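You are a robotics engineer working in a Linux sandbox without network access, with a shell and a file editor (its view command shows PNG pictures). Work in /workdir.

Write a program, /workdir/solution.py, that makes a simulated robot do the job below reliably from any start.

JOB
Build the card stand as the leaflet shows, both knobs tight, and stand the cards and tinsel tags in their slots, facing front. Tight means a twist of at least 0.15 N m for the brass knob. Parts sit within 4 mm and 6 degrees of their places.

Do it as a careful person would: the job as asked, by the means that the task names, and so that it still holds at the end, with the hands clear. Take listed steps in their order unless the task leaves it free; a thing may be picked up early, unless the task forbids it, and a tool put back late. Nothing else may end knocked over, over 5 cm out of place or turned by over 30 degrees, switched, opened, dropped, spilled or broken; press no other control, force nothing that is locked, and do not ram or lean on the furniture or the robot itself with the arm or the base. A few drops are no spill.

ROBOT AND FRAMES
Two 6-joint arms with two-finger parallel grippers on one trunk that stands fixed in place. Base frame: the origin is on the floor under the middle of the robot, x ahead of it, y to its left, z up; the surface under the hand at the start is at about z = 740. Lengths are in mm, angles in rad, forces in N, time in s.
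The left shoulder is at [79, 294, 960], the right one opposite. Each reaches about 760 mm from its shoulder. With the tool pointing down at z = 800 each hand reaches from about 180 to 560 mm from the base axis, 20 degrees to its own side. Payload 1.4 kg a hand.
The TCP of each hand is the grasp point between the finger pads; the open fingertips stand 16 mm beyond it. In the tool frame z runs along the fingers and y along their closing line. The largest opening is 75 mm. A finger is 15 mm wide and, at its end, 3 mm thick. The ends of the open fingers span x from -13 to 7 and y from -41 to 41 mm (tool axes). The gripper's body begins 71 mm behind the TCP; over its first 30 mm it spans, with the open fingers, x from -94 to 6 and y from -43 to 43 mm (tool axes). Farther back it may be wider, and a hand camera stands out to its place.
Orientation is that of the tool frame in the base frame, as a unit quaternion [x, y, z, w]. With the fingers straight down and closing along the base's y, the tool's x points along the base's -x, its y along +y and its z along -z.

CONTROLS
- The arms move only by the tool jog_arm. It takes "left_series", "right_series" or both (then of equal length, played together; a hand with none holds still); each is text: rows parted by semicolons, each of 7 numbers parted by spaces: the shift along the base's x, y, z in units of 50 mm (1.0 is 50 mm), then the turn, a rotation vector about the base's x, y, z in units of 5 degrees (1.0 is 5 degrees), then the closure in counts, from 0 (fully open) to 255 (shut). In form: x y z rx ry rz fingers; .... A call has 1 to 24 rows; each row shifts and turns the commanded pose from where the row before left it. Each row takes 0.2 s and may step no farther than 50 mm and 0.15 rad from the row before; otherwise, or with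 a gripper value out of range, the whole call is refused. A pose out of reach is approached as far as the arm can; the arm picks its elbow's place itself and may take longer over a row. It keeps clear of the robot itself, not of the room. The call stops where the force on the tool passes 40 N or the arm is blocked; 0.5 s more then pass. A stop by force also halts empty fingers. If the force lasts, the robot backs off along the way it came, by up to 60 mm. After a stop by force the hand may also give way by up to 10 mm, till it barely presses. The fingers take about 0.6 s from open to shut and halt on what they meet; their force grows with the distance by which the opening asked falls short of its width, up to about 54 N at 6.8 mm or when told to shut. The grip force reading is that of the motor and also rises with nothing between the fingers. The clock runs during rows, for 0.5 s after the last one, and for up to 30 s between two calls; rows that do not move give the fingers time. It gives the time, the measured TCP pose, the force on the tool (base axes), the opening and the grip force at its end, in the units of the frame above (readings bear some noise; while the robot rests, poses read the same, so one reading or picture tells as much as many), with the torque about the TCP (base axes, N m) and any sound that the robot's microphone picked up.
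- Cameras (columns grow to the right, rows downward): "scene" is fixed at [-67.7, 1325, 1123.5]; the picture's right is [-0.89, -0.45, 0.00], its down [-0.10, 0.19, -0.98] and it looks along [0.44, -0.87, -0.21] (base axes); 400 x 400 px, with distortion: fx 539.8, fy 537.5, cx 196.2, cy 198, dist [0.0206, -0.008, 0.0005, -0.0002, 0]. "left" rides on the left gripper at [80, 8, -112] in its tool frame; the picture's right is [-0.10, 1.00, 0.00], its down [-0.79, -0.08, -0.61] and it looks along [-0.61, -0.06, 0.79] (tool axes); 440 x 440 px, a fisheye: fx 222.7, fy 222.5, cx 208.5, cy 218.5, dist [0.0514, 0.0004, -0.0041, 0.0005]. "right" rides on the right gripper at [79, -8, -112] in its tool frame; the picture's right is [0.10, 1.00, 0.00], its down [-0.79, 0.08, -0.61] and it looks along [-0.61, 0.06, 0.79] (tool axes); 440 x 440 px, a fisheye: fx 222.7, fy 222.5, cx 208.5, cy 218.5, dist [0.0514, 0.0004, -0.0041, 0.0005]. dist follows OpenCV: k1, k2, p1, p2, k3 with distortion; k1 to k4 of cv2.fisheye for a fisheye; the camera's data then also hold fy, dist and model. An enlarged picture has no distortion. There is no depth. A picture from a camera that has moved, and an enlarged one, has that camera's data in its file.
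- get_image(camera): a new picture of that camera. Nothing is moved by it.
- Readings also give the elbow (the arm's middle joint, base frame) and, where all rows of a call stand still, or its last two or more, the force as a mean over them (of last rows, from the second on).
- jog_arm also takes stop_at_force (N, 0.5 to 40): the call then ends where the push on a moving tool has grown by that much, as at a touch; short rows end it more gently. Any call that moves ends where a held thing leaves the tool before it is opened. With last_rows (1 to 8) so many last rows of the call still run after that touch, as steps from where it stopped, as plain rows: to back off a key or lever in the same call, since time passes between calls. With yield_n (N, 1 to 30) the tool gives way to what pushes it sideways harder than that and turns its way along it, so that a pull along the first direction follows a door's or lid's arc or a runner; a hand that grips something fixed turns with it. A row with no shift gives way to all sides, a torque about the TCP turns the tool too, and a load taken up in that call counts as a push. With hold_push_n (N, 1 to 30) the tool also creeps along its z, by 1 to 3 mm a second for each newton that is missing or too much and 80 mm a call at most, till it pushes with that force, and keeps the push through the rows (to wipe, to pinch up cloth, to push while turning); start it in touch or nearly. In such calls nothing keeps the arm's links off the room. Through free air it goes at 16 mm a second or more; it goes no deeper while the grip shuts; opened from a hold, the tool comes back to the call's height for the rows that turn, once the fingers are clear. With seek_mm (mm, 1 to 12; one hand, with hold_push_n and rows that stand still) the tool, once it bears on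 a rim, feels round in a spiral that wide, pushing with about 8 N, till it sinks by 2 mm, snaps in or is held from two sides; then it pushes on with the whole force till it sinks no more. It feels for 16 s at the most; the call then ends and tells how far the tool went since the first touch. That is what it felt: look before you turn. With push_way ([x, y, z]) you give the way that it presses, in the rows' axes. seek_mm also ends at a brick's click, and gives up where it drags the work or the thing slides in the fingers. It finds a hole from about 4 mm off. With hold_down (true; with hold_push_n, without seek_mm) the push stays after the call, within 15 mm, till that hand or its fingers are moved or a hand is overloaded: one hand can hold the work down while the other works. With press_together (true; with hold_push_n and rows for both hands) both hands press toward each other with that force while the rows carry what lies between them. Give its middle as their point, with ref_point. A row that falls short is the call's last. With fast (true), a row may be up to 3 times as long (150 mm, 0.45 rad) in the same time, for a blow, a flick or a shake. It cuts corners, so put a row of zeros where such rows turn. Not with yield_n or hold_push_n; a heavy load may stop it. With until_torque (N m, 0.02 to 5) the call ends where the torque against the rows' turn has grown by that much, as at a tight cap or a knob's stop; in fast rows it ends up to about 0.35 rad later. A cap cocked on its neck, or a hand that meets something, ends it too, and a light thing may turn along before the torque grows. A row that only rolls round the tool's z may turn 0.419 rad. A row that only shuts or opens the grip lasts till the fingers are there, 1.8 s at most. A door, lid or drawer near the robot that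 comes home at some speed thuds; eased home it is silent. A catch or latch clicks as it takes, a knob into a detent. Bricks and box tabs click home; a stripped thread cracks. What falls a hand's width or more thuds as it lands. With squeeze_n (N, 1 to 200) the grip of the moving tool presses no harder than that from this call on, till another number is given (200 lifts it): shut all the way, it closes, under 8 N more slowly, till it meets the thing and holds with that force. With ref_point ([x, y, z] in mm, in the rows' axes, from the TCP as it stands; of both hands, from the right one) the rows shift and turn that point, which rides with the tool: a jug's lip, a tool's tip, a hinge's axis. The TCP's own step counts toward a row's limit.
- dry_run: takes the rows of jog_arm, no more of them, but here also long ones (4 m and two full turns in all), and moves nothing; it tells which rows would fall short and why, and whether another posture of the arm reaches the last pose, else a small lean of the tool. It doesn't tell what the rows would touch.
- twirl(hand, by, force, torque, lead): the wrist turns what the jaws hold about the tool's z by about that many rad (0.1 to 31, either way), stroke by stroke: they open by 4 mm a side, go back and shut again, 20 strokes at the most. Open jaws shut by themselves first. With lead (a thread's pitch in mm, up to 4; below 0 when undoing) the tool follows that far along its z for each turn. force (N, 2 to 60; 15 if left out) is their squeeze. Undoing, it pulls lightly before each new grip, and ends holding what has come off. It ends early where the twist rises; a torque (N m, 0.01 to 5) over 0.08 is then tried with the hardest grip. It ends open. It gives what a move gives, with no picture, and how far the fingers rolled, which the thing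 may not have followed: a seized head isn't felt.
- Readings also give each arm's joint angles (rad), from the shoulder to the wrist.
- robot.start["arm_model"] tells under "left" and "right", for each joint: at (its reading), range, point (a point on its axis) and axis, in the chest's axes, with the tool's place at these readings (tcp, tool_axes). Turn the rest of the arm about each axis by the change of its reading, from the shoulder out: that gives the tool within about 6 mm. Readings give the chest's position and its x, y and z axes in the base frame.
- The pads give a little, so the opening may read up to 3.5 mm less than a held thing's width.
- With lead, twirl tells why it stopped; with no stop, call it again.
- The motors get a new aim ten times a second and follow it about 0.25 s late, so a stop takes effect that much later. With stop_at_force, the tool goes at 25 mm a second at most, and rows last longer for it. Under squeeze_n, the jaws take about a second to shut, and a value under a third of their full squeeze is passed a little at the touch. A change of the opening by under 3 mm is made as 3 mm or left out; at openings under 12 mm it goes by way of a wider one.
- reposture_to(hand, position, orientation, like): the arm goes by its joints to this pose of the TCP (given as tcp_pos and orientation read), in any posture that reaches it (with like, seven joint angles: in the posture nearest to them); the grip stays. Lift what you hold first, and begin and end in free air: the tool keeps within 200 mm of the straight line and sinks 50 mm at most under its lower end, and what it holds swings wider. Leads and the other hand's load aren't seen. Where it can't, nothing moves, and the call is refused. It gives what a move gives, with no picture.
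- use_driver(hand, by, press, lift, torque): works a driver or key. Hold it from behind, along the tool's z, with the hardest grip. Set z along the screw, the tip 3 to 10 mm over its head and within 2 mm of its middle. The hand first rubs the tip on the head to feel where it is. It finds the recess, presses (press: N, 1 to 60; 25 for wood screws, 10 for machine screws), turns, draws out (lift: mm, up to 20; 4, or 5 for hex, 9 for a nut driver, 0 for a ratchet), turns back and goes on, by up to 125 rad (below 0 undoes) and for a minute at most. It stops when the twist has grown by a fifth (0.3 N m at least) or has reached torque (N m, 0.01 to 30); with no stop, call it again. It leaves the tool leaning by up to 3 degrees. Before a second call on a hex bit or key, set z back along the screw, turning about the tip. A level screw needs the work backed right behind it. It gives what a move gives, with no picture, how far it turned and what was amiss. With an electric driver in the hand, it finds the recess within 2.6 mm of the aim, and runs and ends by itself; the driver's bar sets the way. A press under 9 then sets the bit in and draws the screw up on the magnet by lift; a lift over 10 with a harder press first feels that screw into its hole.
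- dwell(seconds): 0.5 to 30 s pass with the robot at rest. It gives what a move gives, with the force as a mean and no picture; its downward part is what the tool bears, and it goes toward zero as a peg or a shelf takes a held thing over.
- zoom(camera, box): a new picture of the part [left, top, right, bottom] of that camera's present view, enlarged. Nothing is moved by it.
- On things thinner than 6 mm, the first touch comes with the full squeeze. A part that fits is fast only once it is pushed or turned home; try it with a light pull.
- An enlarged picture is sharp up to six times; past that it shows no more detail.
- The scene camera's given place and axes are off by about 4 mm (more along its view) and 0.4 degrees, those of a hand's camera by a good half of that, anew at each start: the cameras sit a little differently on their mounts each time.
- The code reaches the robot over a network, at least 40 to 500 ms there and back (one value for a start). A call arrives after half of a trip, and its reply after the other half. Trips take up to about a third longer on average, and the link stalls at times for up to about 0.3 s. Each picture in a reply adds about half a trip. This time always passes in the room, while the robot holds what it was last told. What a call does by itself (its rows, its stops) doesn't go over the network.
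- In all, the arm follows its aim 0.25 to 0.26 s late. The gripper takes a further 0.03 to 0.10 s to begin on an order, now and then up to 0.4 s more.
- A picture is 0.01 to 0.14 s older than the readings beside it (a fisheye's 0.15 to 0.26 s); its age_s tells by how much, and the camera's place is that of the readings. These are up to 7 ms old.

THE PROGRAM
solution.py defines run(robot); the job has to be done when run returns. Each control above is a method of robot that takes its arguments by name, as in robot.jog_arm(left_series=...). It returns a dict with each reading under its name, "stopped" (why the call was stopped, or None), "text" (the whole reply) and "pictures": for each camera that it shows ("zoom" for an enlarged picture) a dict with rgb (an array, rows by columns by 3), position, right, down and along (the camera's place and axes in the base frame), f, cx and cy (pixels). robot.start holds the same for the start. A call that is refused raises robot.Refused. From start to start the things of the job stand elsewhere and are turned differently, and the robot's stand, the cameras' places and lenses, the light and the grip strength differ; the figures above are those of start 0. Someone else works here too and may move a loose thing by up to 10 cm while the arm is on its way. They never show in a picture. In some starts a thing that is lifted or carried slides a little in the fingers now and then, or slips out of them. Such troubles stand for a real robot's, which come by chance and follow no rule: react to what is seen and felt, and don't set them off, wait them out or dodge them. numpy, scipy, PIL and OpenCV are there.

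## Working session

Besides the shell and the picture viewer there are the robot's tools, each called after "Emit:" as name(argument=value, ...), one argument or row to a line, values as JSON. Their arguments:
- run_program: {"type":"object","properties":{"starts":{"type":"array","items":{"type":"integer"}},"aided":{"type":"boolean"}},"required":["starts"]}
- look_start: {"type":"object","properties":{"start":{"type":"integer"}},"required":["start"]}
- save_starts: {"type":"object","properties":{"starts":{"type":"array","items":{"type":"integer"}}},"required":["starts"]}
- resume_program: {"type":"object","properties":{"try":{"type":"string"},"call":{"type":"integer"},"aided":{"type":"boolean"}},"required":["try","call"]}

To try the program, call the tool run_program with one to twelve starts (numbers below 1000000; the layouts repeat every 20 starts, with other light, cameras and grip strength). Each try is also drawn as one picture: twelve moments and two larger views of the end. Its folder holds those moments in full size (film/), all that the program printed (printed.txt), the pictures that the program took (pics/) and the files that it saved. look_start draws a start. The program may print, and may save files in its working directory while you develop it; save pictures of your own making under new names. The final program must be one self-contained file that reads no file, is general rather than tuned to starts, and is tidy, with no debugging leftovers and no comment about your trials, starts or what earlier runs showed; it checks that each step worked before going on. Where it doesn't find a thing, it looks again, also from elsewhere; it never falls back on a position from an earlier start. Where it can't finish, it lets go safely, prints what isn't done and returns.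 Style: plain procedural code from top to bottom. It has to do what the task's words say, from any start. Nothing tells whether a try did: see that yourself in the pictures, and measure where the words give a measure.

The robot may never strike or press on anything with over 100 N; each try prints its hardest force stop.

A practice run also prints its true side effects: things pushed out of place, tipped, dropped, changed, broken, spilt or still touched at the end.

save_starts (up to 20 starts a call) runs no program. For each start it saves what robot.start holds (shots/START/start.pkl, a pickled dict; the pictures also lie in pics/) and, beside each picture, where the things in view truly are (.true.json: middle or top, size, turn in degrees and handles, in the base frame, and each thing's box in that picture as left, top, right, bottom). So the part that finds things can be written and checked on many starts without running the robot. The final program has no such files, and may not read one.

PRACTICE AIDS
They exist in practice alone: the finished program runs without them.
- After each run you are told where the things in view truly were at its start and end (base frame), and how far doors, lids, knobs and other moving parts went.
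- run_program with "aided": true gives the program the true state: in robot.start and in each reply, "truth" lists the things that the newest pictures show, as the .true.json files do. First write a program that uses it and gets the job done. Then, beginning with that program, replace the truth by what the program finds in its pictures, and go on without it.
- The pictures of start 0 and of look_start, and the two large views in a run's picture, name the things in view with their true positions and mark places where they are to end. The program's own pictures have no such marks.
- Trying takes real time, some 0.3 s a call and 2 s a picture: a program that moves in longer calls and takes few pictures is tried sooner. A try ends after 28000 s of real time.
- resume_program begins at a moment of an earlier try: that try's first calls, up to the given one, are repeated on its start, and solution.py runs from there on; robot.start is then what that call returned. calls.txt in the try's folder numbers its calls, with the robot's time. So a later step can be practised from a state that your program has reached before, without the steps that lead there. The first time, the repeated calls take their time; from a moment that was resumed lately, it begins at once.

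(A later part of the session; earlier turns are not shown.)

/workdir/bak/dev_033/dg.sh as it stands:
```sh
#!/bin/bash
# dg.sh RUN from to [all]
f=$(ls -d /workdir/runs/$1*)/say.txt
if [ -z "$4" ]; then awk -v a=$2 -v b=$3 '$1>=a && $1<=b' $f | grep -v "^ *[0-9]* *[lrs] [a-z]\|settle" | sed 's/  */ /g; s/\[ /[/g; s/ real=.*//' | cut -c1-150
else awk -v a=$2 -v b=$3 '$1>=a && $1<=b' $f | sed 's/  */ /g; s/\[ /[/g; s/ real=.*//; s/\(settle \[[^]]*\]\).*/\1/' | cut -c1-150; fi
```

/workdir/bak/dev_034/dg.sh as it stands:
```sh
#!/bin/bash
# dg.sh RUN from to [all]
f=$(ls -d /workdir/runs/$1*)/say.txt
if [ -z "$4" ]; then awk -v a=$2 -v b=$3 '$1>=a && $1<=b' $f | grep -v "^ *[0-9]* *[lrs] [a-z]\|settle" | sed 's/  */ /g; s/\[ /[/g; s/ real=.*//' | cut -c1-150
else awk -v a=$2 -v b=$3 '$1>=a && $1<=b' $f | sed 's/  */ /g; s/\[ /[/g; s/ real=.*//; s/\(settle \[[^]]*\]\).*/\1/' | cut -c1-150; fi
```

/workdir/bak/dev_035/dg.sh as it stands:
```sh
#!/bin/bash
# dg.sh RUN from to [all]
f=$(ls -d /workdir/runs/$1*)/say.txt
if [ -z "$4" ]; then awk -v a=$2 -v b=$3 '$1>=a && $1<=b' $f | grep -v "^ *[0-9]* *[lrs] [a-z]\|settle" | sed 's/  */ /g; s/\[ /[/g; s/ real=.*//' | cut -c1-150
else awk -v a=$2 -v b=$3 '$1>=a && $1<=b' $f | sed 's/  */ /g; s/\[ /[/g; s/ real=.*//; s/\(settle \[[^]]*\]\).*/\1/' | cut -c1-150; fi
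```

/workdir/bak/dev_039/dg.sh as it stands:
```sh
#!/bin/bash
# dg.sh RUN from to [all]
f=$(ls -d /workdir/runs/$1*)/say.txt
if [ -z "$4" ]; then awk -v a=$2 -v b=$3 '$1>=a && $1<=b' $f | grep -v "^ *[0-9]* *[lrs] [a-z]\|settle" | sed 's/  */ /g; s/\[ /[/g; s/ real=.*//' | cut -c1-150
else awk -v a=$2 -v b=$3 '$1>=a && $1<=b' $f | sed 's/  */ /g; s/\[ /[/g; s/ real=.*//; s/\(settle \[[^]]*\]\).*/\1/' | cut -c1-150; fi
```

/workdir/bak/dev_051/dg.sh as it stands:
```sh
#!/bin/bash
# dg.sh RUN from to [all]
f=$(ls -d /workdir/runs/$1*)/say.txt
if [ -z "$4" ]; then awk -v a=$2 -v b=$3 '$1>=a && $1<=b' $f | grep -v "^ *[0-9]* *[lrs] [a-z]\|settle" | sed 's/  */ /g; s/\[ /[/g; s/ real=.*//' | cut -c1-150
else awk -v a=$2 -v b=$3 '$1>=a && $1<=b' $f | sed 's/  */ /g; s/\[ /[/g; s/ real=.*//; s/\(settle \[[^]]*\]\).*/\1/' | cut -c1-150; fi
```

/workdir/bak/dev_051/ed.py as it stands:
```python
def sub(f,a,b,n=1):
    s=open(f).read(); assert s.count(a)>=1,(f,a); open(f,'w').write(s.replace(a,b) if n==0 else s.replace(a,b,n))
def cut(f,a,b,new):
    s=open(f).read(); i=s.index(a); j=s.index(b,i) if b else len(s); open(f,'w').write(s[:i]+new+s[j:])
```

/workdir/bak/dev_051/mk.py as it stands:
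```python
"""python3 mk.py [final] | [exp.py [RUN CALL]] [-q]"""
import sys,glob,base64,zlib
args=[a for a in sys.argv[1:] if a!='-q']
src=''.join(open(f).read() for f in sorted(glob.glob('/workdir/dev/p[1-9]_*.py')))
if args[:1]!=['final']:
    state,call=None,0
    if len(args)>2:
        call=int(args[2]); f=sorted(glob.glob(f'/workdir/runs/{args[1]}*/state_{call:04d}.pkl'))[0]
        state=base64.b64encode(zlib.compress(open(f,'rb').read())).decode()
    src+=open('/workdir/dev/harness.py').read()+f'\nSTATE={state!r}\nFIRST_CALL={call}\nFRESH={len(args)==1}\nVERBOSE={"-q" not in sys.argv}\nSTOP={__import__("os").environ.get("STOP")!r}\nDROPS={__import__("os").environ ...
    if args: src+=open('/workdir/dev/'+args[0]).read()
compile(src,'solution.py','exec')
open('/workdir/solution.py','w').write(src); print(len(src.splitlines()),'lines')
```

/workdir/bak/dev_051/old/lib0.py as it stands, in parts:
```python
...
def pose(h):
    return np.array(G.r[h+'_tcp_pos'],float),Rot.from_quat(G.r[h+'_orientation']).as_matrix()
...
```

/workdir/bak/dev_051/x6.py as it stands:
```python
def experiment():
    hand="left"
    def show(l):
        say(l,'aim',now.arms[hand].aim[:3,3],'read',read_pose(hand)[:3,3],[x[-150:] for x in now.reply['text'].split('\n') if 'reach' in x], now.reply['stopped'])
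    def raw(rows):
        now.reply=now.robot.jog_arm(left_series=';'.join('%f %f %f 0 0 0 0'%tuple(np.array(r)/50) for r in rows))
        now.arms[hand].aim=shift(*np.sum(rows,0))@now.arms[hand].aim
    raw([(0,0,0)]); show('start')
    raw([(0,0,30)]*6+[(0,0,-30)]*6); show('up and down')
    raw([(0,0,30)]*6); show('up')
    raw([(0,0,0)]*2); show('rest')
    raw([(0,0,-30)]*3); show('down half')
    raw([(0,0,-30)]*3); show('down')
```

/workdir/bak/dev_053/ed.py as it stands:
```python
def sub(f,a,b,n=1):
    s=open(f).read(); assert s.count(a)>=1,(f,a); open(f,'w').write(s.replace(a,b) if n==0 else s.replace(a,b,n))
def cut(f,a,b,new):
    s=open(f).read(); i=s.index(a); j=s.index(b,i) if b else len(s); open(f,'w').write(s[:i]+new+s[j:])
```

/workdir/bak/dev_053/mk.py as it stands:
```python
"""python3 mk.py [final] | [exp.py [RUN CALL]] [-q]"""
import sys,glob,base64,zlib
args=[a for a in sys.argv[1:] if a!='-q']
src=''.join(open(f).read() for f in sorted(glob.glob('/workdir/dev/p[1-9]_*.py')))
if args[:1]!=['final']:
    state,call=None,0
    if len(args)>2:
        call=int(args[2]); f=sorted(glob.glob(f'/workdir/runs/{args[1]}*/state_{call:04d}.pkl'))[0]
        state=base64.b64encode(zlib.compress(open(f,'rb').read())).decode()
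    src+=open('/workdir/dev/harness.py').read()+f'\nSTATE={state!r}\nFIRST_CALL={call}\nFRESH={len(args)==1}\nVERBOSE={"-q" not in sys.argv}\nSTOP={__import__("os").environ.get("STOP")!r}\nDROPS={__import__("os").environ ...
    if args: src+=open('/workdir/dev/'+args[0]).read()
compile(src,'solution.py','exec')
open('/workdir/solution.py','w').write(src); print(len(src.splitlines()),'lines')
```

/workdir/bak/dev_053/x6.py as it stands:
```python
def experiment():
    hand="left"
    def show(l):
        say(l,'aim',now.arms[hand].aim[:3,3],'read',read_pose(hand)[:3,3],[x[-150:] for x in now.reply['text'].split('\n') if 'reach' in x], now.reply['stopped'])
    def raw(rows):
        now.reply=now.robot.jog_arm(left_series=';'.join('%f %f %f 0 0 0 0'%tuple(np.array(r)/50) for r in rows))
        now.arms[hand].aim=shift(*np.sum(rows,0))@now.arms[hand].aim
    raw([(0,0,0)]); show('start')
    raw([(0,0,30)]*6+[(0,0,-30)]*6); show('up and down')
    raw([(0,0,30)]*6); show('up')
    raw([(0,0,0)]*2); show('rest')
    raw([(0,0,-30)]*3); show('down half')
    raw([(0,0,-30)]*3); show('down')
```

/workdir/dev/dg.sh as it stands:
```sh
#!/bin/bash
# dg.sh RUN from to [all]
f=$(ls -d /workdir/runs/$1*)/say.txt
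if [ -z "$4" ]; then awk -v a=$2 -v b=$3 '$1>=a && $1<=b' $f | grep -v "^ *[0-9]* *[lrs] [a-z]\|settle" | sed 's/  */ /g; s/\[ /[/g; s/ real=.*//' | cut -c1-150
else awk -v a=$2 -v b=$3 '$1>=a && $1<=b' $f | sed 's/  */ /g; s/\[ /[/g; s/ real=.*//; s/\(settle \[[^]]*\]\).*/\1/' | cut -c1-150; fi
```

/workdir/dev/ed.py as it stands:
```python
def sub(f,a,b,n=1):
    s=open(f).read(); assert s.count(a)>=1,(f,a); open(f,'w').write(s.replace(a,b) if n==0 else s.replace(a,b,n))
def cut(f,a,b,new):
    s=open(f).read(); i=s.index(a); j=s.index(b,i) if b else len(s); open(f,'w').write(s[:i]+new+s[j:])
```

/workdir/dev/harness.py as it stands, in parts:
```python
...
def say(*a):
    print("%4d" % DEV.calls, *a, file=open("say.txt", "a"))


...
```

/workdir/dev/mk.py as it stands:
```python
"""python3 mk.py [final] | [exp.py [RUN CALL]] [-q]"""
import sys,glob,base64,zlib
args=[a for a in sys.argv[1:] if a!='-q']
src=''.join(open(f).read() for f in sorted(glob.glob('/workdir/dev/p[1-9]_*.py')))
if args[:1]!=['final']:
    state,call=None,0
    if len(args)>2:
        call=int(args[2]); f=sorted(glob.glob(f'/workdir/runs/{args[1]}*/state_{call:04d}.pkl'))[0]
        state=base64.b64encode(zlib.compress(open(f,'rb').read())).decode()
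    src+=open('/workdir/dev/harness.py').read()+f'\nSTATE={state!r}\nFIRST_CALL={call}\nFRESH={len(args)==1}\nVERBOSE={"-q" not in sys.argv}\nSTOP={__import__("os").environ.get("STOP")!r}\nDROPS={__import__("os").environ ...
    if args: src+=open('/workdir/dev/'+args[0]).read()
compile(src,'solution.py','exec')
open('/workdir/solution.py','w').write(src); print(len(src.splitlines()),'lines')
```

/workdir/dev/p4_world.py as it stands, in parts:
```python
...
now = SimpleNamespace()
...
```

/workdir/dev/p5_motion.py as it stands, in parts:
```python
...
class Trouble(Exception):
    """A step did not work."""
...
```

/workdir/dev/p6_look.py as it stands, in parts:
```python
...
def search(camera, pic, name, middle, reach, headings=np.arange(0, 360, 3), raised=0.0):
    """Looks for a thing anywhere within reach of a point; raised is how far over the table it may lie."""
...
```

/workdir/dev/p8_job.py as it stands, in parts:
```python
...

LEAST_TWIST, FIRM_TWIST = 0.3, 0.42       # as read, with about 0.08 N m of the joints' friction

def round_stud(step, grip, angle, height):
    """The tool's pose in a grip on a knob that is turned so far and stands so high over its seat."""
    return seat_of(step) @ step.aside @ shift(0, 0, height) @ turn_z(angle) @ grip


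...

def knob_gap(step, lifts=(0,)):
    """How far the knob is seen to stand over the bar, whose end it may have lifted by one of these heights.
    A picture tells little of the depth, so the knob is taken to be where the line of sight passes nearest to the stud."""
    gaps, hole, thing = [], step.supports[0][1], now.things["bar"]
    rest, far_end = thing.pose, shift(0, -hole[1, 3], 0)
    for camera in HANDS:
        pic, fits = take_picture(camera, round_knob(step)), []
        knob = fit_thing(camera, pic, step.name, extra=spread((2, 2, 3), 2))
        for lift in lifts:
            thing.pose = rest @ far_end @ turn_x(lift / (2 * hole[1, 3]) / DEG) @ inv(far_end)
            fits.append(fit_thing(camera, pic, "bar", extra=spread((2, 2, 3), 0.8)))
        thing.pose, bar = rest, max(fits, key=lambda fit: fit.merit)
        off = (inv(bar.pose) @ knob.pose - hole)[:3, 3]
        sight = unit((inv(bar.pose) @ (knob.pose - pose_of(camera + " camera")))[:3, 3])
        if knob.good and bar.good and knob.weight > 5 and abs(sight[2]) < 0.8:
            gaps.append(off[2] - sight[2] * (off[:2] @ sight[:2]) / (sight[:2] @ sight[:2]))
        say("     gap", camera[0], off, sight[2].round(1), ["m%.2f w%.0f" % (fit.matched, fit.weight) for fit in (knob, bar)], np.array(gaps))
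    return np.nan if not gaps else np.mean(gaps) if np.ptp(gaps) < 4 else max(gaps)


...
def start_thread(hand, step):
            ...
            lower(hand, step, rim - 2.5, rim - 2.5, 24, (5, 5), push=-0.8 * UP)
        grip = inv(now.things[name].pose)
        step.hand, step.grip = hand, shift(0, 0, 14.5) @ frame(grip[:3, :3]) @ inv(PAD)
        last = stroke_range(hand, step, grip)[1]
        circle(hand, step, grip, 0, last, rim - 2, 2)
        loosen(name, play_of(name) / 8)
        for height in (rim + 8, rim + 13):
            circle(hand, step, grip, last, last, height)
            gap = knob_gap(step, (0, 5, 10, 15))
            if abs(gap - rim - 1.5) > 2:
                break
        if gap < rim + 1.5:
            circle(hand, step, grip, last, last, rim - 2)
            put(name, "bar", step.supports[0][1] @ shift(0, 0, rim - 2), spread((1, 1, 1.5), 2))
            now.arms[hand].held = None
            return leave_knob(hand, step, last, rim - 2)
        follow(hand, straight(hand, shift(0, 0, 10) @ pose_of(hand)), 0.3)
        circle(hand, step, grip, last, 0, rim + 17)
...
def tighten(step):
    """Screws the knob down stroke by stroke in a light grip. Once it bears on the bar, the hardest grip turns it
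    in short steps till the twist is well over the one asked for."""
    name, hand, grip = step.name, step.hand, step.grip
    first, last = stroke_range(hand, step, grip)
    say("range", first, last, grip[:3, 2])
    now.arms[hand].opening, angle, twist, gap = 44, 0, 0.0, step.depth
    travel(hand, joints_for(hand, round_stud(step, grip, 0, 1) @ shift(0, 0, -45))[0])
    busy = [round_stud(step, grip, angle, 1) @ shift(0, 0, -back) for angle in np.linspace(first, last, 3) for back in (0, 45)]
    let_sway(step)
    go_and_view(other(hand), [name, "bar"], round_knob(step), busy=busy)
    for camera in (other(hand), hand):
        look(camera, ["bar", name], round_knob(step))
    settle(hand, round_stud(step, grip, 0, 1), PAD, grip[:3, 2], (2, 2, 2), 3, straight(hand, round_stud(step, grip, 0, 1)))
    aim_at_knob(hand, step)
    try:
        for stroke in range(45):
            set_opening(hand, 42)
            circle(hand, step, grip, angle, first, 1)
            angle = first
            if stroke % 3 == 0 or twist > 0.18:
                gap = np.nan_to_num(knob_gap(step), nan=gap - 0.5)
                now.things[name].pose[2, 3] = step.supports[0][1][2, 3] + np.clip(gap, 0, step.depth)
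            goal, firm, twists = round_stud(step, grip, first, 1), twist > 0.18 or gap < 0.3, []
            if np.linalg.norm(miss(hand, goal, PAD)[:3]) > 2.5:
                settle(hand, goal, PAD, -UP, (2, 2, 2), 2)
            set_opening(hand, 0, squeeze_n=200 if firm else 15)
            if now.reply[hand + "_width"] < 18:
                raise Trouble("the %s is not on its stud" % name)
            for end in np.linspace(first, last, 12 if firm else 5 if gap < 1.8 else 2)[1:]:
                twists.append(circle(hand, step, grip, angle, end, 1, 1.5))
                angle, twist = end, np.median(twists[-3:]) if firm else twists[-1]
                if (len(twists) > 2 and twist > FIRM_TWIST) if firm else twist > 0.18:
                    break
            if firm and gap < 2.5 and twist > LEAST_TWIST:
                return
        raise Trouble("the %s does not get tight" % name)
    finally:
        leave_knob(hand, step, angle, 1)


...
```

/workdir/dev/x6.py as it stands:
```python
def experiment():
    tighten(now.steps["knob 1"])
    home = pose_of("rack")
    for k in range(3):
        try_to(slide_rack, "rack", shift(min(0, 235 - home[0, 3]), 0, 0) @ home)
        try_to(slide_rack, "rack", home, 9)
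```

```bash
cd /workdir/dev && ./dg.sh 055_start124 498 900 all | grep -v settle | cut -c1-110 | awk 'NR<=40 || NR%9==0' | head -75
```

```text
 498 == tighten knob 1 t=1116
 498 range 30 -85 [0.5 0.5 -0.7]
 501 l bar m0.86 w53.0 c0.95 [0.1 -1.7 1.2 | -0.6 -0.6 -0.7] 
 501 l knob 1 m0.97 w11.5 c0.82 [1.2 -0.0 1.0 | -1.5 0.5 -0.2] 
 502 r bar m0.92 w55.2 c0.91 [0.1 1.1 -0.5 | 0.3 0.4 0.6] 
 502 r knob 1 m0.96 w17.0 c0.67 [-0.0 -0.3 -0.6 | 0.5 0.1 -0.5] 
 506 aim 0.9153803116259572 [0.7 0.8]
 508 circle 30 [2.4 -1.3 2.6] ang 29.2 j6 -0.08 -0.05 43.7 
 509 gap l [1.5 -1.1 6.4] -0.1 ['m0.97 w12', 'm0.85 w54'] [6.6]
 510 gap r [0.5 -2.3 7.3] -0.3 ['m0.88 w14', 'm0.79 w54'] [6.6 6.7]
 514 circle -85 [-1.6 1.8 -0.5] ang -84.4 j6 0.06 0.07 24.7 
 516 circle 30 [3.9 0.6 6.1] ang 29.3 j6 -0.07 -0.05 41.5 
 519 circle -85 [-1. 1.3 3.1] ang -84.1 j6 0.10 0.05 24.5 
 521 circle 30 [3.9 -0.3 4.7] ang 29.1 j6 -0.09 -0.04 42.5 
 525 circle -85 [-0.9 1.4 0.5] ang -84.3 j6 0.06 0.07 24.7 
 527 circle 30 [4. 0.1 5.9] ang 29.4 j6 -0.07 -0.08 42.7 
 528 gap l [0.6 -0.2 5.7] -0.1 ['m0.97 w12', 'm0.84 w54'] [5.7]
 529 gap r [0.1 -1.2 6. ] -0.3 ['m0.93 w13', 'm0.77 w56'] [5.7 5.6]
 532 circle -85 [-1.9 2.2 -0.1] ang -84.3 j6 0.05 0.04 24.2 
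 534 circle 30 [3.4 -0.4 6.8] ang 29.2 j6 -0.08 -0.03 42.2 
 538 circle -85 [-0.4 2.2 -0.9] ang -84.4 j6 0.06 0.09 24.5 
 540 circle 30 [3.8 0.1 4.4] ang 29.3 j6 -0.08 -0.07 42.5 
 543 circle -85 [-0.2 1.9 -0.2] ang -84.2 j6 0.08 0.04 24.5 
 545 circle 30 [4. -0.1 4.8] ang 29.4 j6 -0.07 -0.03 42.5 
 546 gap l [-0.3 0.6 4.9] -0.1 ['m0.94 w12', 'm0.86 w53'] [4.8]
 547 gap r [-0.4 -0.3 4.7] -0.3 ['m0.97 w13', 'm0.78 w57'] [4.8 4.6]
 550 circle -85 [-0.3 1.4 -0.4] ang -84.6 j6 0.06 0.05 24.7 
 552 circle 30 [4.8 0. 5.4] ang 29.1 j6 -0.08 -0.01 41.5 
 555 circle -85 [-2.2 1.5 -0.6] ang -84.2 j6 0.08 0.08 24.2 
 557 circle 30 [3. 0.6 5.5] ang 29.4 j6 -0.07 -0.07 42.2 
 560 circle -85 [-0.8 1.9 -0.2] ang -84.3 j6 0.07 0.09 24.5 
 562 circle 30 [4.4 0.4 5.2] ang 29.5 j6 -0.06 -0.06 42.5 
 563 gap l [-0.6 -0.3 3.9] -0.1 ['m0.97 w12', 'm0.83 w53'] [3.9]
 564 gap r [-0.8 -1.1 6.6] -0.3 ['m0.97 w14', 'm0.73 w56'] [3.9 6.2]
 567 circle -85 [-1.7 1.7 -1. ] ang -84.5 j6 0.06 0.1 24.2 
 569 circle 30 [3.9 -0.3 6.6] ang 29.6 j6 -0.04 -0.05 42.2 
 572 circle -85 [-1. 2.3 1.3] ang -83.9 j6 0.11 0.08 24.5 
 574 circle 30 [4.7 -0.3 6.9] ang 29.4 j6 -0.06 -0.06 42.5 
 577 circle -85 [-0.5 1.7 2.8] ang -84.3 j6 0.07 0.04 24.2 
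 579 circle 30 [4. -0.1 6.3] ang 29.3 j6 -0.07 -0.05 42.2 
 589 circle -85 [-0.7 1.5 5.3] ang -83.9 j6 0.11 0.08 24.2 
 610 circle 30 [6. 0.7 6.2] ang 29.2 j6 -0.09 -0.04 42.2 
 631 circle -85 [-2.3 2.2 -2.8] ang -83.9 j6 0.10 0.13 24.7 
 650 circle 30 [3.5 0.2 5.5] ang 29.2 j6 -0.08 -0.04 42.2 
 669 gap l [-0.3 1.1 1.4] -0.1 ['m1.00 w12', 'm0.79 w53'] [1.3]
 687 gap r [-0.7 -0.9 6.3] -0.4 ['m0.95 w14', 'm0.71 w55'] [1.3 5.9]
 707 circle -85 [-4. 3.4 0.1] ang -84.1 j6 0.06 0.09 24.5 
 726 circle 30 [3.9 -0.6 6.4] ang 29.5 j6 -0.06 -0.08 42.2 
 746 circle -85 [-3.5 2.9 1.2] ang -84.2 j6 0.06 0.11 24.5 
 766 circle 30 [4.1 -0.6 5.2] ang 29.4 j6 -0.05 -0.08 42.5 
```

```bash
cd /workdir/dev && ./dg.sh 053_start124 498 669 all | grep -v settle | cut -c1-110 | awk 'NR<=14 || NR%6==0' | head -45
```

```text
 498 == tighten knob 1 t=1116
 498 range 30 -85 [0.5 0.5 -0.7]
 501 l bar m0.85 w51.6 c0.92 [0.1 -2.3 2.2 | -0.7 -0.7 -0.7] 
 501 l knob 1 m0.97 w11.5 c0.82 [1.2 0.2 1.0 | -1.6 0.6 -0.2] 
 502 r bar m0.90 w58.6 c0.87 [-0.1 1.0 -0.7 | 0.3 0.5 0.5] 
 502 r knob 1 m0.87 w17.0 c0.67 [0.0 -0.4 -0.7 | 0.6 0.0 -0.1] 
 505 aim 0.9073552759547339 [0.7 1.7]
 507 circle 30 [2.9 1.4 2.1] ang 29.3 j6 -0.09 -0.03 43.7 
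 508 gap l [1.5 -1.6 6.3] -0.1 ['m0.97 w12', 'm0.83 w54'] [6.5]
 509 gap r [2.2 1.4 5.3] -0.3 ['m0.89 w14', 'm0.78 w49'] [6.5 5.8]
 511 circle -85 [0.3 0.5 -1. ] ang -84.3 j6 0.11 0.06 24.7 
 513 circle 30 [2.3 0.2 1.7] ang 29.7 j6 -0.04 -0.07 41.8 
 515 circle -85 [-0.1 0.2 1.3] ang -84.4 j6 0.09 0.08 24.2 
 517 circle 30 [2.5 0.2 1.2] ang 29.3 j6 -0.08 -0.04 42.2 
 523 gap r [2.2 1.1 4.3] -0.3 ['m0.91 w14', 'm0.82 w50'] [5.7 4.6]
 540 circle 30 [4.3 1. 5.5] ang 29.4 j6 -0.07 -0.07 42.5 
 552 circle 30 [4.3 1.8 5.1] ang 29.6 j6 -0.06 -0.07 42.2 
 564 circle 30 [4.6 1.4 5.7] ang 29.5 j6 -0.07 -0.04 42.2 
 576 gap r [-0.8 -1. 8.4] -0.3 ['m0.92 w13', 'm0.60 w51'] [3.4 8. ]
 593 circle 30 [4.3 1.2 5.2] ang 29.4 j6 -0.07 -0.05 42.2 
 605 circle 30 [3.9 0.8 6.5] ang 29.6 j6 -0.04 -0.01 42.5 
 617 circle 30 [4.1 1.8 5.7] ang 29.3 j6 -0.09 -0.04 42.2 
 629 gap r [-0.9 -0.8 1.1] -0.3 ['m1.00 w14', 'm0.69 w57'] [1.4 0.8]
 640 circle 1 [-0.5 2.5 0.1] ang 2.4 j6 0.10 0.17 24.2 
 651 circle 30 [4.4 0.7 5.1] ang 29.4 j6 -0.06 -0.02 42.2 
 659 circle -12 [-0.9 2. -1.1] ang -9.4 j6 0.20 0.35 23.8 
 665 circle -75 [-1.2 0.3 -1.3] ang -72.7 j6 0.20 0.45 23.8 
```

```bash
cd /workdir/dev && python3 - <<'E'
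from ed import *
sub('p8_job.py','''def knob_gap(step, lifts=(0,)):
    """How far the knob is seen to stand over the bar,''','''def knob_gaps(step, lifts=(0,)):
    """How far each camera sees the knob stand over the bar,''')
sub('p8_job.py','''    return np.nan if not gaps else np.mean(gaps) if np.ptp(gaps) < 4 else max(gaps)
''','''    return gaps
''')
sub('p8_job.py','''            gap = knob_gap(step, (0, 5, 10, 15))
''','''            gaps = knob_gaps(step, (0, 5, 10, 15)) or [rim + 2]
            gap = np.mean(gaps) if np.ptp(gaps) < 4 else max(gaps)
''')
sub('p8_job.py','''angle, twist, gap = 44, 0, 0.0, step.depth
''','''angle, twist, gap, least_gap = 44, 0, 0.0, step.depth, step.depth
''')
sub('p8_job.py','''            angle = first
            if stroke % 3 == 0 or twist > 0.18:
                gap = np.nan_to_num(knob_gap(step), nan=gap - 0.5)
                now.things[name].pose[2, 3] = step.supports[0][1][2, 3] + np.clip(gap, 0, step.depth)
            goal, firm, twists = round_stud(step, grip, first, 1), twist > 0.18 or gap < 0.3, []
''','''            if stroke % 3 == 0 or twist > 0.18:
                gap = min(knob_gaps(step) or [gap], key=lambda seen: abs(seen - gap))
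                now.things[name].pose[2, 3] = step.supports[0][1][2, 3] + np.clip(gap, 0, step.depth)
            angle, least_gap = first, min(least_gap, gap + 0.3)
            goal, firm, twists = round_stud(step, grip, first, 1), twist > 0.18 or least_gap < 0, []
''')
sub('p8_job.py','''                return
        raise Trouble("the %s does not get tight" % name)''','''                return
            gap, least_gap = np.add((gap, least_gap), THREAD_PITCH * (angle - first) / 360)
        raise Trouble("the %s does not get tight" % name)''')
sub('p8_job.py','''LEAST_TWIST, FIRM_TWIST =''','''THREAD_PITCH = 1.0
LEAST_TWIST, FIRM_TWIST =''')
E
sed -n '/^def tighten/,/^# ----/p' p8_job.py; python3 - <<'E'
import glob,re
for f in sorted(glob.glob('/workdir/runs/053_*/say.txt')):
    T=open(f).read().split('== tighten')[1:]
    for t in T:
        t=t.split('== do_step')[0].split('slide rack')[0]
        g=[re.findall(r'\[([^\]]*)\]',l)[-1].split() for l in t.split('\n') if ' gap r' in l]
        print(f[-11:-8],t[1:7],re.search(r'range (\S+ \S+)',t)[1],' '.join('/'.join(x) for x in g))
E
```

```text
def tighten(step):
    """Screws the knob down stroke by stroke in a light grip. Once it bears on the bar, the hardest grip turns it
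    in short steps till the twist is well over the one asked for."""
    name, hand, grip = step.name, step.hand, step.grip
    first, last = stroke_range(hand, step, grip)
    say("range", first, last, grip[:3, 2])
    now.arms[hand].opening, angle, twist, gap, least_gap = 44, 0, 0.0, step.depth, step.depth
    travel(hand, joints_for(hand, round_stud(step, grip, 0, 1) @ shift(0, 0, -45))[0])
    busy = [round_stud(step, grip, angle, 1) @ shift(0, 0, -back) for angle in np.linspace(first, last, 3) for back in (0, 45)]
    let_sway(step)
    go_and_view(other(hand), [name, "bar"], round_knob(step), busy=busy)
    for camera in (other(hand), hand):
        look(camera, ["bar", name], round_knob(step))
    settle(hand, round_stud(step, grip, 0, 1), PAD, grip[:3, 2], (2, 2, 2), 3, straight(hand, round_stud(step, grip, 0, 1)))
    aim_at_knob(hand, step)
    try:
        for stroke in range(45):
            set_opening(hand, 42)
            circle(hand, step, grip, angle, first, 1)
            if stroke % 3 == 0 or twist > 0.18:
                gap = min(knob_gaps(step) or [gap], key=lambda seen: abs(seen - gap))
                now.things[name].pose[2, 3] = step.supports[0][1][2, 3] + np.clip(gap, 0, step.depth)
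            angle, least_gap = first, min(least_gap, gap + 0.3)
            goal, firm, twists = round_stud(step, grip, first, 1), twist > 0.18 or least_gap < 0, []
            if np.linalg.norm(miss(hand, goal, PAD)[:3]) > 2.5:
                settle(hand, goal, PAD, -UP, (2, 2, 2), 2)
            set_opening(hand, 0, squeeze_n=200 if firm else 15)
            if now.reply[hand + "_width"] < 18:
                raise Trouble("the %s is not on its stud" % name)
            for end in np.linspace(first, last, 12 if firm else 5 if gap < 1.8 else 2)[1:]:
                twists.append(circle(hand, step, grip, angle, end, 1, 1.5))
                angle, twist = end, np.median(twists[-3:]) if firm else twists[-1]
                if (len(twists) > 2 and twist > FIRM_TWIST) if firm else twist > 0.18:
                    break
            if firm and gap < 2.5 and twist > LEAST_TWIST:
                return
            gap, least_gap = np.add((gap, least_gap), THREAD_PITCH * (angle - first) / 360)
        raise Trouble("the %s does not get tight" % name)
    finally:
        leave_knob(hand, step, angle, 1)


# ---------------------------------------------------------------- one step of the leaflet
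120 knob 0 40 -90 6.7/5.8 5.3/6.4 3.6/5.6 2.2/4.5 1.8/3. 0./2.8 0.1/-0.
120 knob 1 25 -90 5.9/7.4 5.1/5.2 4./4.2 3.1/2.8 2.8/2.2 2.6/1.7 0.4/0.4 0.3/0.5
121 knob 0 20 -90 5.9/6.4 5.1/5.3 3.7/4.6 3./3.5 2.1/3.7 1.1/2.8 0.3/1.8 0.1/1.4
121 knob 1 45 -85 6.6/6.5 5.3/5.6 4.4/4.9 3.1/5.5 0.7/5. 0.7/4.6 0.5/1. 0.4/1.
123 knob 0 35 -70 7.3 6.9 5.9 5.2  3.4 2.5 1.8 1.8 1.9 1.9 1.9
123 knob 1 25 -70 6.6/6.6 6.1/7.9 5.4/5.1 4.7/6. 4.1/5.2 3.3/8. 2.4/7. 1.8/4.8 1.5/5.9 1.5/4.8 1.5/0.9 1./1.1
124 knob 0 20 -90 5.7/5.8 4.7/4.7 4./3.9 3.1/2.9 2.2/4.2 1.2/3.2 0.2/3.3 -0.1/0.1
124 knob 1 30 -85 6.5/5.8 5.7/4.6 4.8/6.2 4./8.8 3.4/8. 2.2/6.9 1.4/6.2 1.4/0.8 1.3/0.7
125 knob 0 55 -90 6.7/6.4 5.7/5.1 3.9/3.7 2.8/2.5 1.5/2.4 0.4/1.3
125 knob 1 20 -80 6.1 5.1/5.1 4.3/4.3 3.5/3.7 2.5/2.8 1.8/3.6 1./1. 0.3/0.5 0.4/0.5
126 knob 0 35 -80 7.1/5.8 6.4/6.6 5.2/5.4 4.3/4.6 3.4/3.8 2.2/2.6 1.5/1.7
126 knob 0 35 -80 0.9/0.7 0.7/0.3
126 knob 1 5 -65 6./7.3 5.6/6.5 6.4/5.9 6.3/5.2 5.9/3.9 3.3/3.4 4.4/2.9 3.6/2.4 3.3/1.7 2.8/1.5 2.2/0.9 1.1/0.6
127 knob 0 25 -75 6.7/6.2 5.8/5.4 4.9/4.5 3.7/3.7 2.9/2.7 1.7/3.7 0.8/2.6 -0.1/2.2 -0.1/-0.2
127 knob 1 20 -80 6.6/7.9 5.9/5.7 5.2/4.4 4.5/3.6 3.8/3.5 3./2.3 2.1/1.8 1.4/0.9 1.3/1.
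128 knob 0 35 -80 6.8/8. 5.6/5. 4.8/3.9 3.8/5.9 3./4.6 2.1/4. 1.3/3.7 1.5/3.4
128 knob 1 15 -90 5.8/6.2 6.3/5.3 5.6/7. 4.7/6.1 3.9/8.4 3./7.1 2.5/6.2 2./0.4
129 knob 0 40 -90 6.4/5.7 5.7/4.5 3.8/3.1 2.8/2.6 1.4/3.3 0.3/2.9 -0.1/-0.1
129 knob 1 30 -80 7. 6.3 5.5/3.3 4.8 3.9 3.1 2.4 2. 0.5 0.5
130 knob 0 25 -75 6.9/6.3 5.3/5.4 4.6/4.3 3.6/3.8 2.8/3. 2./5. 1./2.8 1.5/0.8 1.6/0.7
130 knob 1 55 -75 6.8/6.5 5.8/5.1 4.8/6.2 3.8/5.2 2.9/7.4 1.8/6. 1.5/5.7 1.5/5.5 1.5/5.6 1.4/5.8 1.5/6. 1.5/5.9 1.4/5.8 1.4/5.8 1.5/5.8 1.4/5.7 1.4/5.6 1.4/0.3
131 knob 0 30 -90 7.3/6.4 6.1/5.3 5.3/4.3 4.1/4.3 3./3.7 1.8/2.3 1.2/2.8 1./1.3
131 knob 1 5 -90 5.5/6.3 5.1/4.5 3.8/5.8 3.6/6.3 4.2/5.4 1.8/7.1 0.8/6.4 0.2/4.5 -0.2/0.5
```

```bash
cd /workdir/dev && python3 - <<'E'
import glob,re
for f in sorted(glob.glob('/workdir/runs/053_*/say.txt')):
    T=open(f).read().split('== tighten')[1:]
    for t in T:
        t=t.split('== do_step')[0].split('slide rack')[0]
        first=re.search(r'range (\S+)',t)[1]; S=[]
        for m in re.finditer(r'circle (\S+) .*?j6 \S+ (\S+) (\S+)',t):
            if float(m[3])>35: S.append([])
            else: S[-1].append('%d'%round(100*float(m[2])))
        S=[s for s in S if s]
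        print(f[-11:-8],t[6:7],len(S),' | '.join(' '.join(s) for s in S[-3:]))
E
python3 mk.py x6.py 053_start124 498
```

```text
120 0 18 11 9 5 6 | 19 | 42 36 64 72
120 1 20 8 | 21 | 36 51 33 44
121 0 20 6 | 10 6 10 21 | 37 44 83
121 1 21 18 14 11 10 | 8 16 20 | 39 45 36 36 46 39 52
123 0 33 15 | 20 | 50 45 40
123 1 32 14 | 12 20 | 40 34 28 67 38 60
124 0 21 7 10 7 17 | 16 19 | 37 59 32 51
124 1 25 17 17 17 10 | 19 | 31 52 25 35 35 55 39 21 49 45
125 0 16 7 | 22 | 49 41 28 70 45
125 1 23 9 8 9 12 | 20 | 24 35 47 32 35 37 56 55
126 0 19 11 | 5 | 11 7 14
126 0 2 18 14 17 26 | 44 43 42
126 1 32 8 | 8 11 13 20 | 29 38 40 62 74
127 0 23 7 8 10 9 | 18 15 33 | 38 33 53 66
127 1 23 8 | 17 22 | 39 48 77
128 0 20 6 | 23 | 37 36 66 84
128 1 21 3 | 22 | 41 46 53
129 0 18 13 7 8 8 | 18 18 25 | 36 34 55 86
129 1 26 14 | 16 21 | 43 40 31 57 40 56
130 0 23 8 | 4 8 10 22 | 35 57 74
130 1 29 58 41 62 | 66 54 40 | 66 47 91
131 0 21 17 | 19 | 50 77 96
131 1 24 9 | 19 | 32 49 42 62
2591 lines
```

Emit:
resume_program(
  try="053_start124",
  call=498,
)

```text
start 124: the program ran to its end; ended at 1691 s after 239 calls; force stops 0; side effects: none; picture: runs/056_start124/film.png
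truly, at the start (base frame, mm): stand base middle [547.0, 48.0, 768.0], turned -88.0 degrees; stepped side middle [347.0, -341.0, 804.0], turned -89.0 degrees; stepped side middle [427.0, -339.0, 804.0], turned -89.0 degrees; red rail middle [456.0, 350.0, 770.0], turned -3.0 degrees; green rail middle [462.0, 454.0, 770.0], turned -3.0 degrees; blue rail middle [453.0, 298.0, 770.0], turned -3.0 degrees; post middle [353.0, 119.0, 753.0], turned 87.0 degrees; post middle [397.0, 117.0, 753.0], turned 87.0 degrees; top bar middle [459.0, 402.0, 767.0], turned -3.0 degrees; tinsel tag middle [364.0, -218.0, 795.0], turned -89.0 degrees; tinsel tag middle [407.0, -217.0, 795.0], turned -89.0 degrees; tinsel tag middle [493.0, -215.0, 795.0], turned -89.0 degrees; tinsel tag middle [579.0, -213.0, 795.0], turned -89.0 degrees; tinsel tag middle [321.0, -219.0, 795.0], turned -89.0 degrees; tinsel tag middle [450.0, -216.0, 795.0], turned -89.0 degrees; tinsel tag middle [536.0, -214.0, 795.0], turned -89.0 degrees
truly, at the end (base frame, mm): stand base middle [485.0, 48.0, 768.0], turned -92.0 degrees; stepped side middle [471.0, 167.0, 806.0], turned -2.0 degrees; stepped side middle [463.0, -69.0, 806.0], turned -2.0 degrees; red rail middle [427.0, 50.0, 787.0], turned -92.0 degrees; green rail middle [466.0, 49.0, 825.0], turned -92.0 degrees; blue rail middle [506.0, 48.0, 863.0], turned -92.0 degrees; post middle [555.0, 194.0, 865.0], turned -92.0 degrees; post middle [546.0, -102.0, 865.0], turned -3.0 degrees; top bar middle [551.0, 45.0, 946.0], turned -92.0 degrees; tinsel tag middle [364.0, -222.0, 795.0], turned -90.0 degrees; tinsel tag middle [409.0, -221.0, 795.0], turned -89.0 degrees; tinsel tag middle [493.0, -221.0, 795.0], turned -90.0 degrees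; tinsel tag middle [579.0, -221.0, 795.0], turned -90.0 degrees; tinsel tag middle [321.0, -222.0, 795.0], turned -90.0 degrees; tinsel tag middle [450.0, -221.0, 795.0], turned -90.0 degrees; tinsel tag middle [536.0, -221.0, 795.0], turned -90.0 degrees
```

```bash
cd /workdir/dev; ls; wc -l p[1-9]_*.py; cat mk.py; tail -30 ../runs/056_start124/say.txt
```

```text
cards.py
crop.py
devlib.py
dg.sh
dv.py
e1.py
e2.py
ed.py
er.py
gl.sh
harness.py
j1.py
j2.py
jumps.py
k1.py
k2.py
k3.py
k4.py
k5.py
k6.py
k7.py
k8.py
k9.py
kn.py
kp.py
lg.py
lk.py
mk.py
mont.py
near.py
old
p1_math.py
p2_vision.py
p3_models.py
p4_world.py
p5_motion.py
p6_look.py
p7_grips.py
p8_job.py
p9_run.py
q3.py
raw.py
reg.py
s1.py
s2.py
sl.py
st.py
t.py
t1.py
t14.py
t15.py
t2.py
t3.py
t4.py
t5.py
t6.py
t7.py
t8.py
tt.py
why.py
x1.py
x2.py
x3.py
x4.py
x5.py
x6.py
x7.py
x8.py
x9.py
   155 p1_math.py
   307 p2_vision.py
   101 p3_models.py
   190 p4_world.py
   297 p5_motion.py
   363 p6_look.py
   312 p7_grips.py
   676 p8_job.py
    51 p9_run.py
  2452 total
"""python3 mk.py [final] | [exp.py [RUN CALL]] [-q]"""
import sys,glob,base64,zlib
args=[a for a in sys.argv[1:] if a!='-q']
src=''.join(open(f).read() for f in sorted(glob.glob('/workdir/dev/p[1-9]_*.py')))
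if args[:1]!=['final']:
    state,call=None,0
    if len(args)>2:
        call=int(args[2]); f=sorted(glob.glob(f'/workdir/runs/{args[1]}*/state_{call:04d}.pkl'))[0]
        state=base64.b64encode(zlib.compress(open(f,'rb').read())).decode()
    src+=open('/workdir/dev/harness.py').read()+f'\nSTATE={state!r}\nFIRST_CALL={call}\nFRESH={len(args)==1}\nVERBOSE={"-q" not in sys.argv}\nSTOP={__import__("os").environ.get("STOP")!r}\nDROPS={__import__("os").environ.get("DROPS","[]")}\n'
    if args: src+=open('/workdir/dev/'+args[0]).read()
compile(src,'solution.py','exec')
open('/workdir/solution.py','w').write(src); print(len(src.splitlines()),'lines')
 699      short {'right': array([-2.2,  2.4,  1.3])} 70.1 [1.6, 0.6, -11.2]
 702   refind rack
 704    r base        m0.76 w97.1 c0.80 [  1.0  -0.7  -0.9 | -0.1   0.0  -0.2] 
 704    r rack        m0.80 w193.6 c0.83 [ -2.8  -3.5   0.4 | -0.6  -0.2  -0.6] 
 704   slide rack [array([ 235. , -339.3])]
 706    close look 0.787676168324714 [ -0.2   2.6  -0.4 |  0.6  -0.1   0.8]
 707      settle [ -0.7  -2.4   2.1 |  0.4   0.1   0.1] [ -3.3  -9.6 -14.3  13.1   1.1  -0.3] [0.2 0.3 0.3]
 708      settle [  0.1   2.3  -1.1 | -0.2   0.0  -0.1] [ -4.1 -10.   -9.2  11.2   1.9   0.2] [-0.6  0.1 -0.2]
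 709      settle [  0.6  -1.1   1.4 |  0.1   0.0   0.1] [ -4.5 -10.9 -10.7  12.4   1.9  -0.9] [ 0.1 -0.1  0.2]
 710      settle [  0.5  -0.0   0.3 | -0.1  -0.1   0.1] [ -5.1 -10.5 -11.4  13.7   1.5  -2.2] [ 0.1 -0.1  0.1]
 713      short {'right': array([ 0.1,  0. , -0. ])} 70.1 [5.6, 0.1, -3.8]
 716   refind rack
 718    r base        m0.86 w66.9 c0.72 [ -1.0   0.4  -0.2 | -0.0  -0.0   0.1] 
 718    r rack        m0.81 w176.4 c0.89 [  4.1  -0.3  -4.5 | -0.4  -1.1   0.0] 
 718   slide rack [array([ 238.2, -339.6]), array([ 353.8, -339.3])]
 720    close look 0.7948127863195071 [ -0.8   1.3   1.1 |  0.8   0.1   0.2]
 721      settle [ -0.4  -0.5   0.6 | -0.2  -0.2   0.1] [ -4.6  -9.2 -13.3  16.    0.6  -2.8] [ 0.2 -0.1  0.2]
 722      settle [ -0.4   2.2   0.4 | -0.0  -0.0  -0.0] [ -4.9 -11.7 -10.4  15.6   0.5  -2.8] [-0.4  0.1  0.1]
 723      settle [ -0.5  -0.5  -0.0 |  0.2  -0.0  -0.0] [ -4.4 -12.3 -10.   14.5   0.1  -2. ] [-0.1  0.1 -0.1]
 726      short {'right': array([ 2.2, -2.1,  7.2])} 70.1 [0.2, 0.0, -9.2]
 727      short {'right': array([ 4.6, -1.2,  1.9])} 70.1 [2.0, 0.5, -11.2]
 728      short {'right': array([ 4.1, -0.9,  0.7])} 70.1 [2.6, -0.3, -11.4]
 729      short {'right': array([-3.4,  2.6,  8.3])} 70.1 [-4.9, -0.4, -7.5]
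 730      short {'right': array([-3.4,  2.2,  7.2])} 70.1 [-1.7, -0.3, -11.3]
 731      short {'right': array([-2.4,  3.2,  3.3])} 70.1 [0.3, 0.7, -12.4]
 732      short {'right': array([-0.7,  2.4,  0.3])} 70.1 [2.5, 0.5, -13.1]
 735   refind rack
 737    r base        m0.87 w157.9 c0.67 [ -1.6   0.9  -0.1 | -0.1  -0.0   0.3] 
 737    r rack        m0.79 w172.4 c0.85 [ -0.9  -1.9  -3.2 |  0.1  -0.7  -0.2] 
 737 == end t=1691 real=2672 pics=31 cpu=11
```

```bash
cd /workdir; mkdir -p bak/dev_056 && cp dev/*.py bak/dev_056/; ls runs | tail -8; printf 'def run(robot):\n    print("clock check")\n' > solution.py
```

```text
053_start129
053_start130
053_start131
054_start102
054_start121
054_start122
055_start124
056_start124
```

Emit:
resume_program(
  try="056_start124",
  call=1,
)

```text
start 124: the program ran to its end; ended at 2 s after 0 calls; force stops 0; side effects: none; picture: runs/057_start124/film.png
truly, at the start (base frame, mm): stand base middle [547.0, 48.0, 768.0], turned -88.0 degrees; stepped side middle [347.0, -341.0, 804.0], turned -89.0 degrees; stepped side middle [427.0, -339.0, 804.0], turned -89.0 degrees; red rail middle [456.0, 350.0, 770.0], turned -3.0 degrees; green rail middle [462.0, 454.0, 770.0], turned -3.0 degrees; blue rail middle [453.0, 298.0, 770.0], turned -3.0 degrees; post middle [353.0, 119.0, 753.0], turned 87.0 degrees; post middle [397.0, 117.0, 753.0], turned 87.0 degrees; top bar middle [459.0, 402.0, 767.0], turned -3.0 degrees; tinsel tag middle [364.0, -218.0, 795.0], turned -89.0 degrees; tinsel tag middle [407.0, -217.0, 795.0], turned -89.0 degrees; tinsel tag middle [493.0, -215.0, 795.0], turned -89.0 degrees; tinsel tag middle [579.0, -213.0, 795.0], turned -89.0 degrees; tinsel tag middle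 [321.0, -219.0, 795.0], turned -89.0 degrees; tinsel tag middle [450.0, -216.0, 795.0], turned -89.0 degrees; tinsel tag middle [536.0, -214.0, 795.0], turned -89.0 degrees
truly, at the end (base frame, mm): stand base middle [547.0, 48.0, 768.0], turned -88.0 degrees; stepped side middle [347.0, -341.0, 804.0], turned -89.0 degrees; stepped side middle [427.0, -339.0, 804.0], turned -89.0 degrees; red rail middle [456.0, 350.0, 770.0], turned -3.0 degrees; green rail middle [462.0, 454.0, 770.0], turned -3.0 degrees; blue rail middle [453.0, 298.0, 770.0], turned -3.0 degrees; post middle [353.0, 119.0, 753.0], turned 87.0 degrees; post middle [397.0, 117.0, 753.0], turned 87.0 degrees; top bar middle [459.0, 402.0, 767.0], turned -3.0 degrees; tinsel tag middle [364.0, -218.0, 795.0], turned -89.0 degrees; tinsel tag middle [407.0, -217.0, 795.0], turned -89.0 degrees; tinsel tag middle [493.0, -215.0, 795.0], turned -89.0 degrees; tinsel tag middle [579.0, -213.0, 795.0], turned -89.0 degrees; tinsel tag middle [321.0, -219.0, 795.0], turned -89.0 degrees; tinsel tag middle [450.0, -216.0, 795.0], turned -89.0 degrees; tinsel tag middle [536.0, -214.0, 795.0], turned -89.0 degrees
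clock check
```

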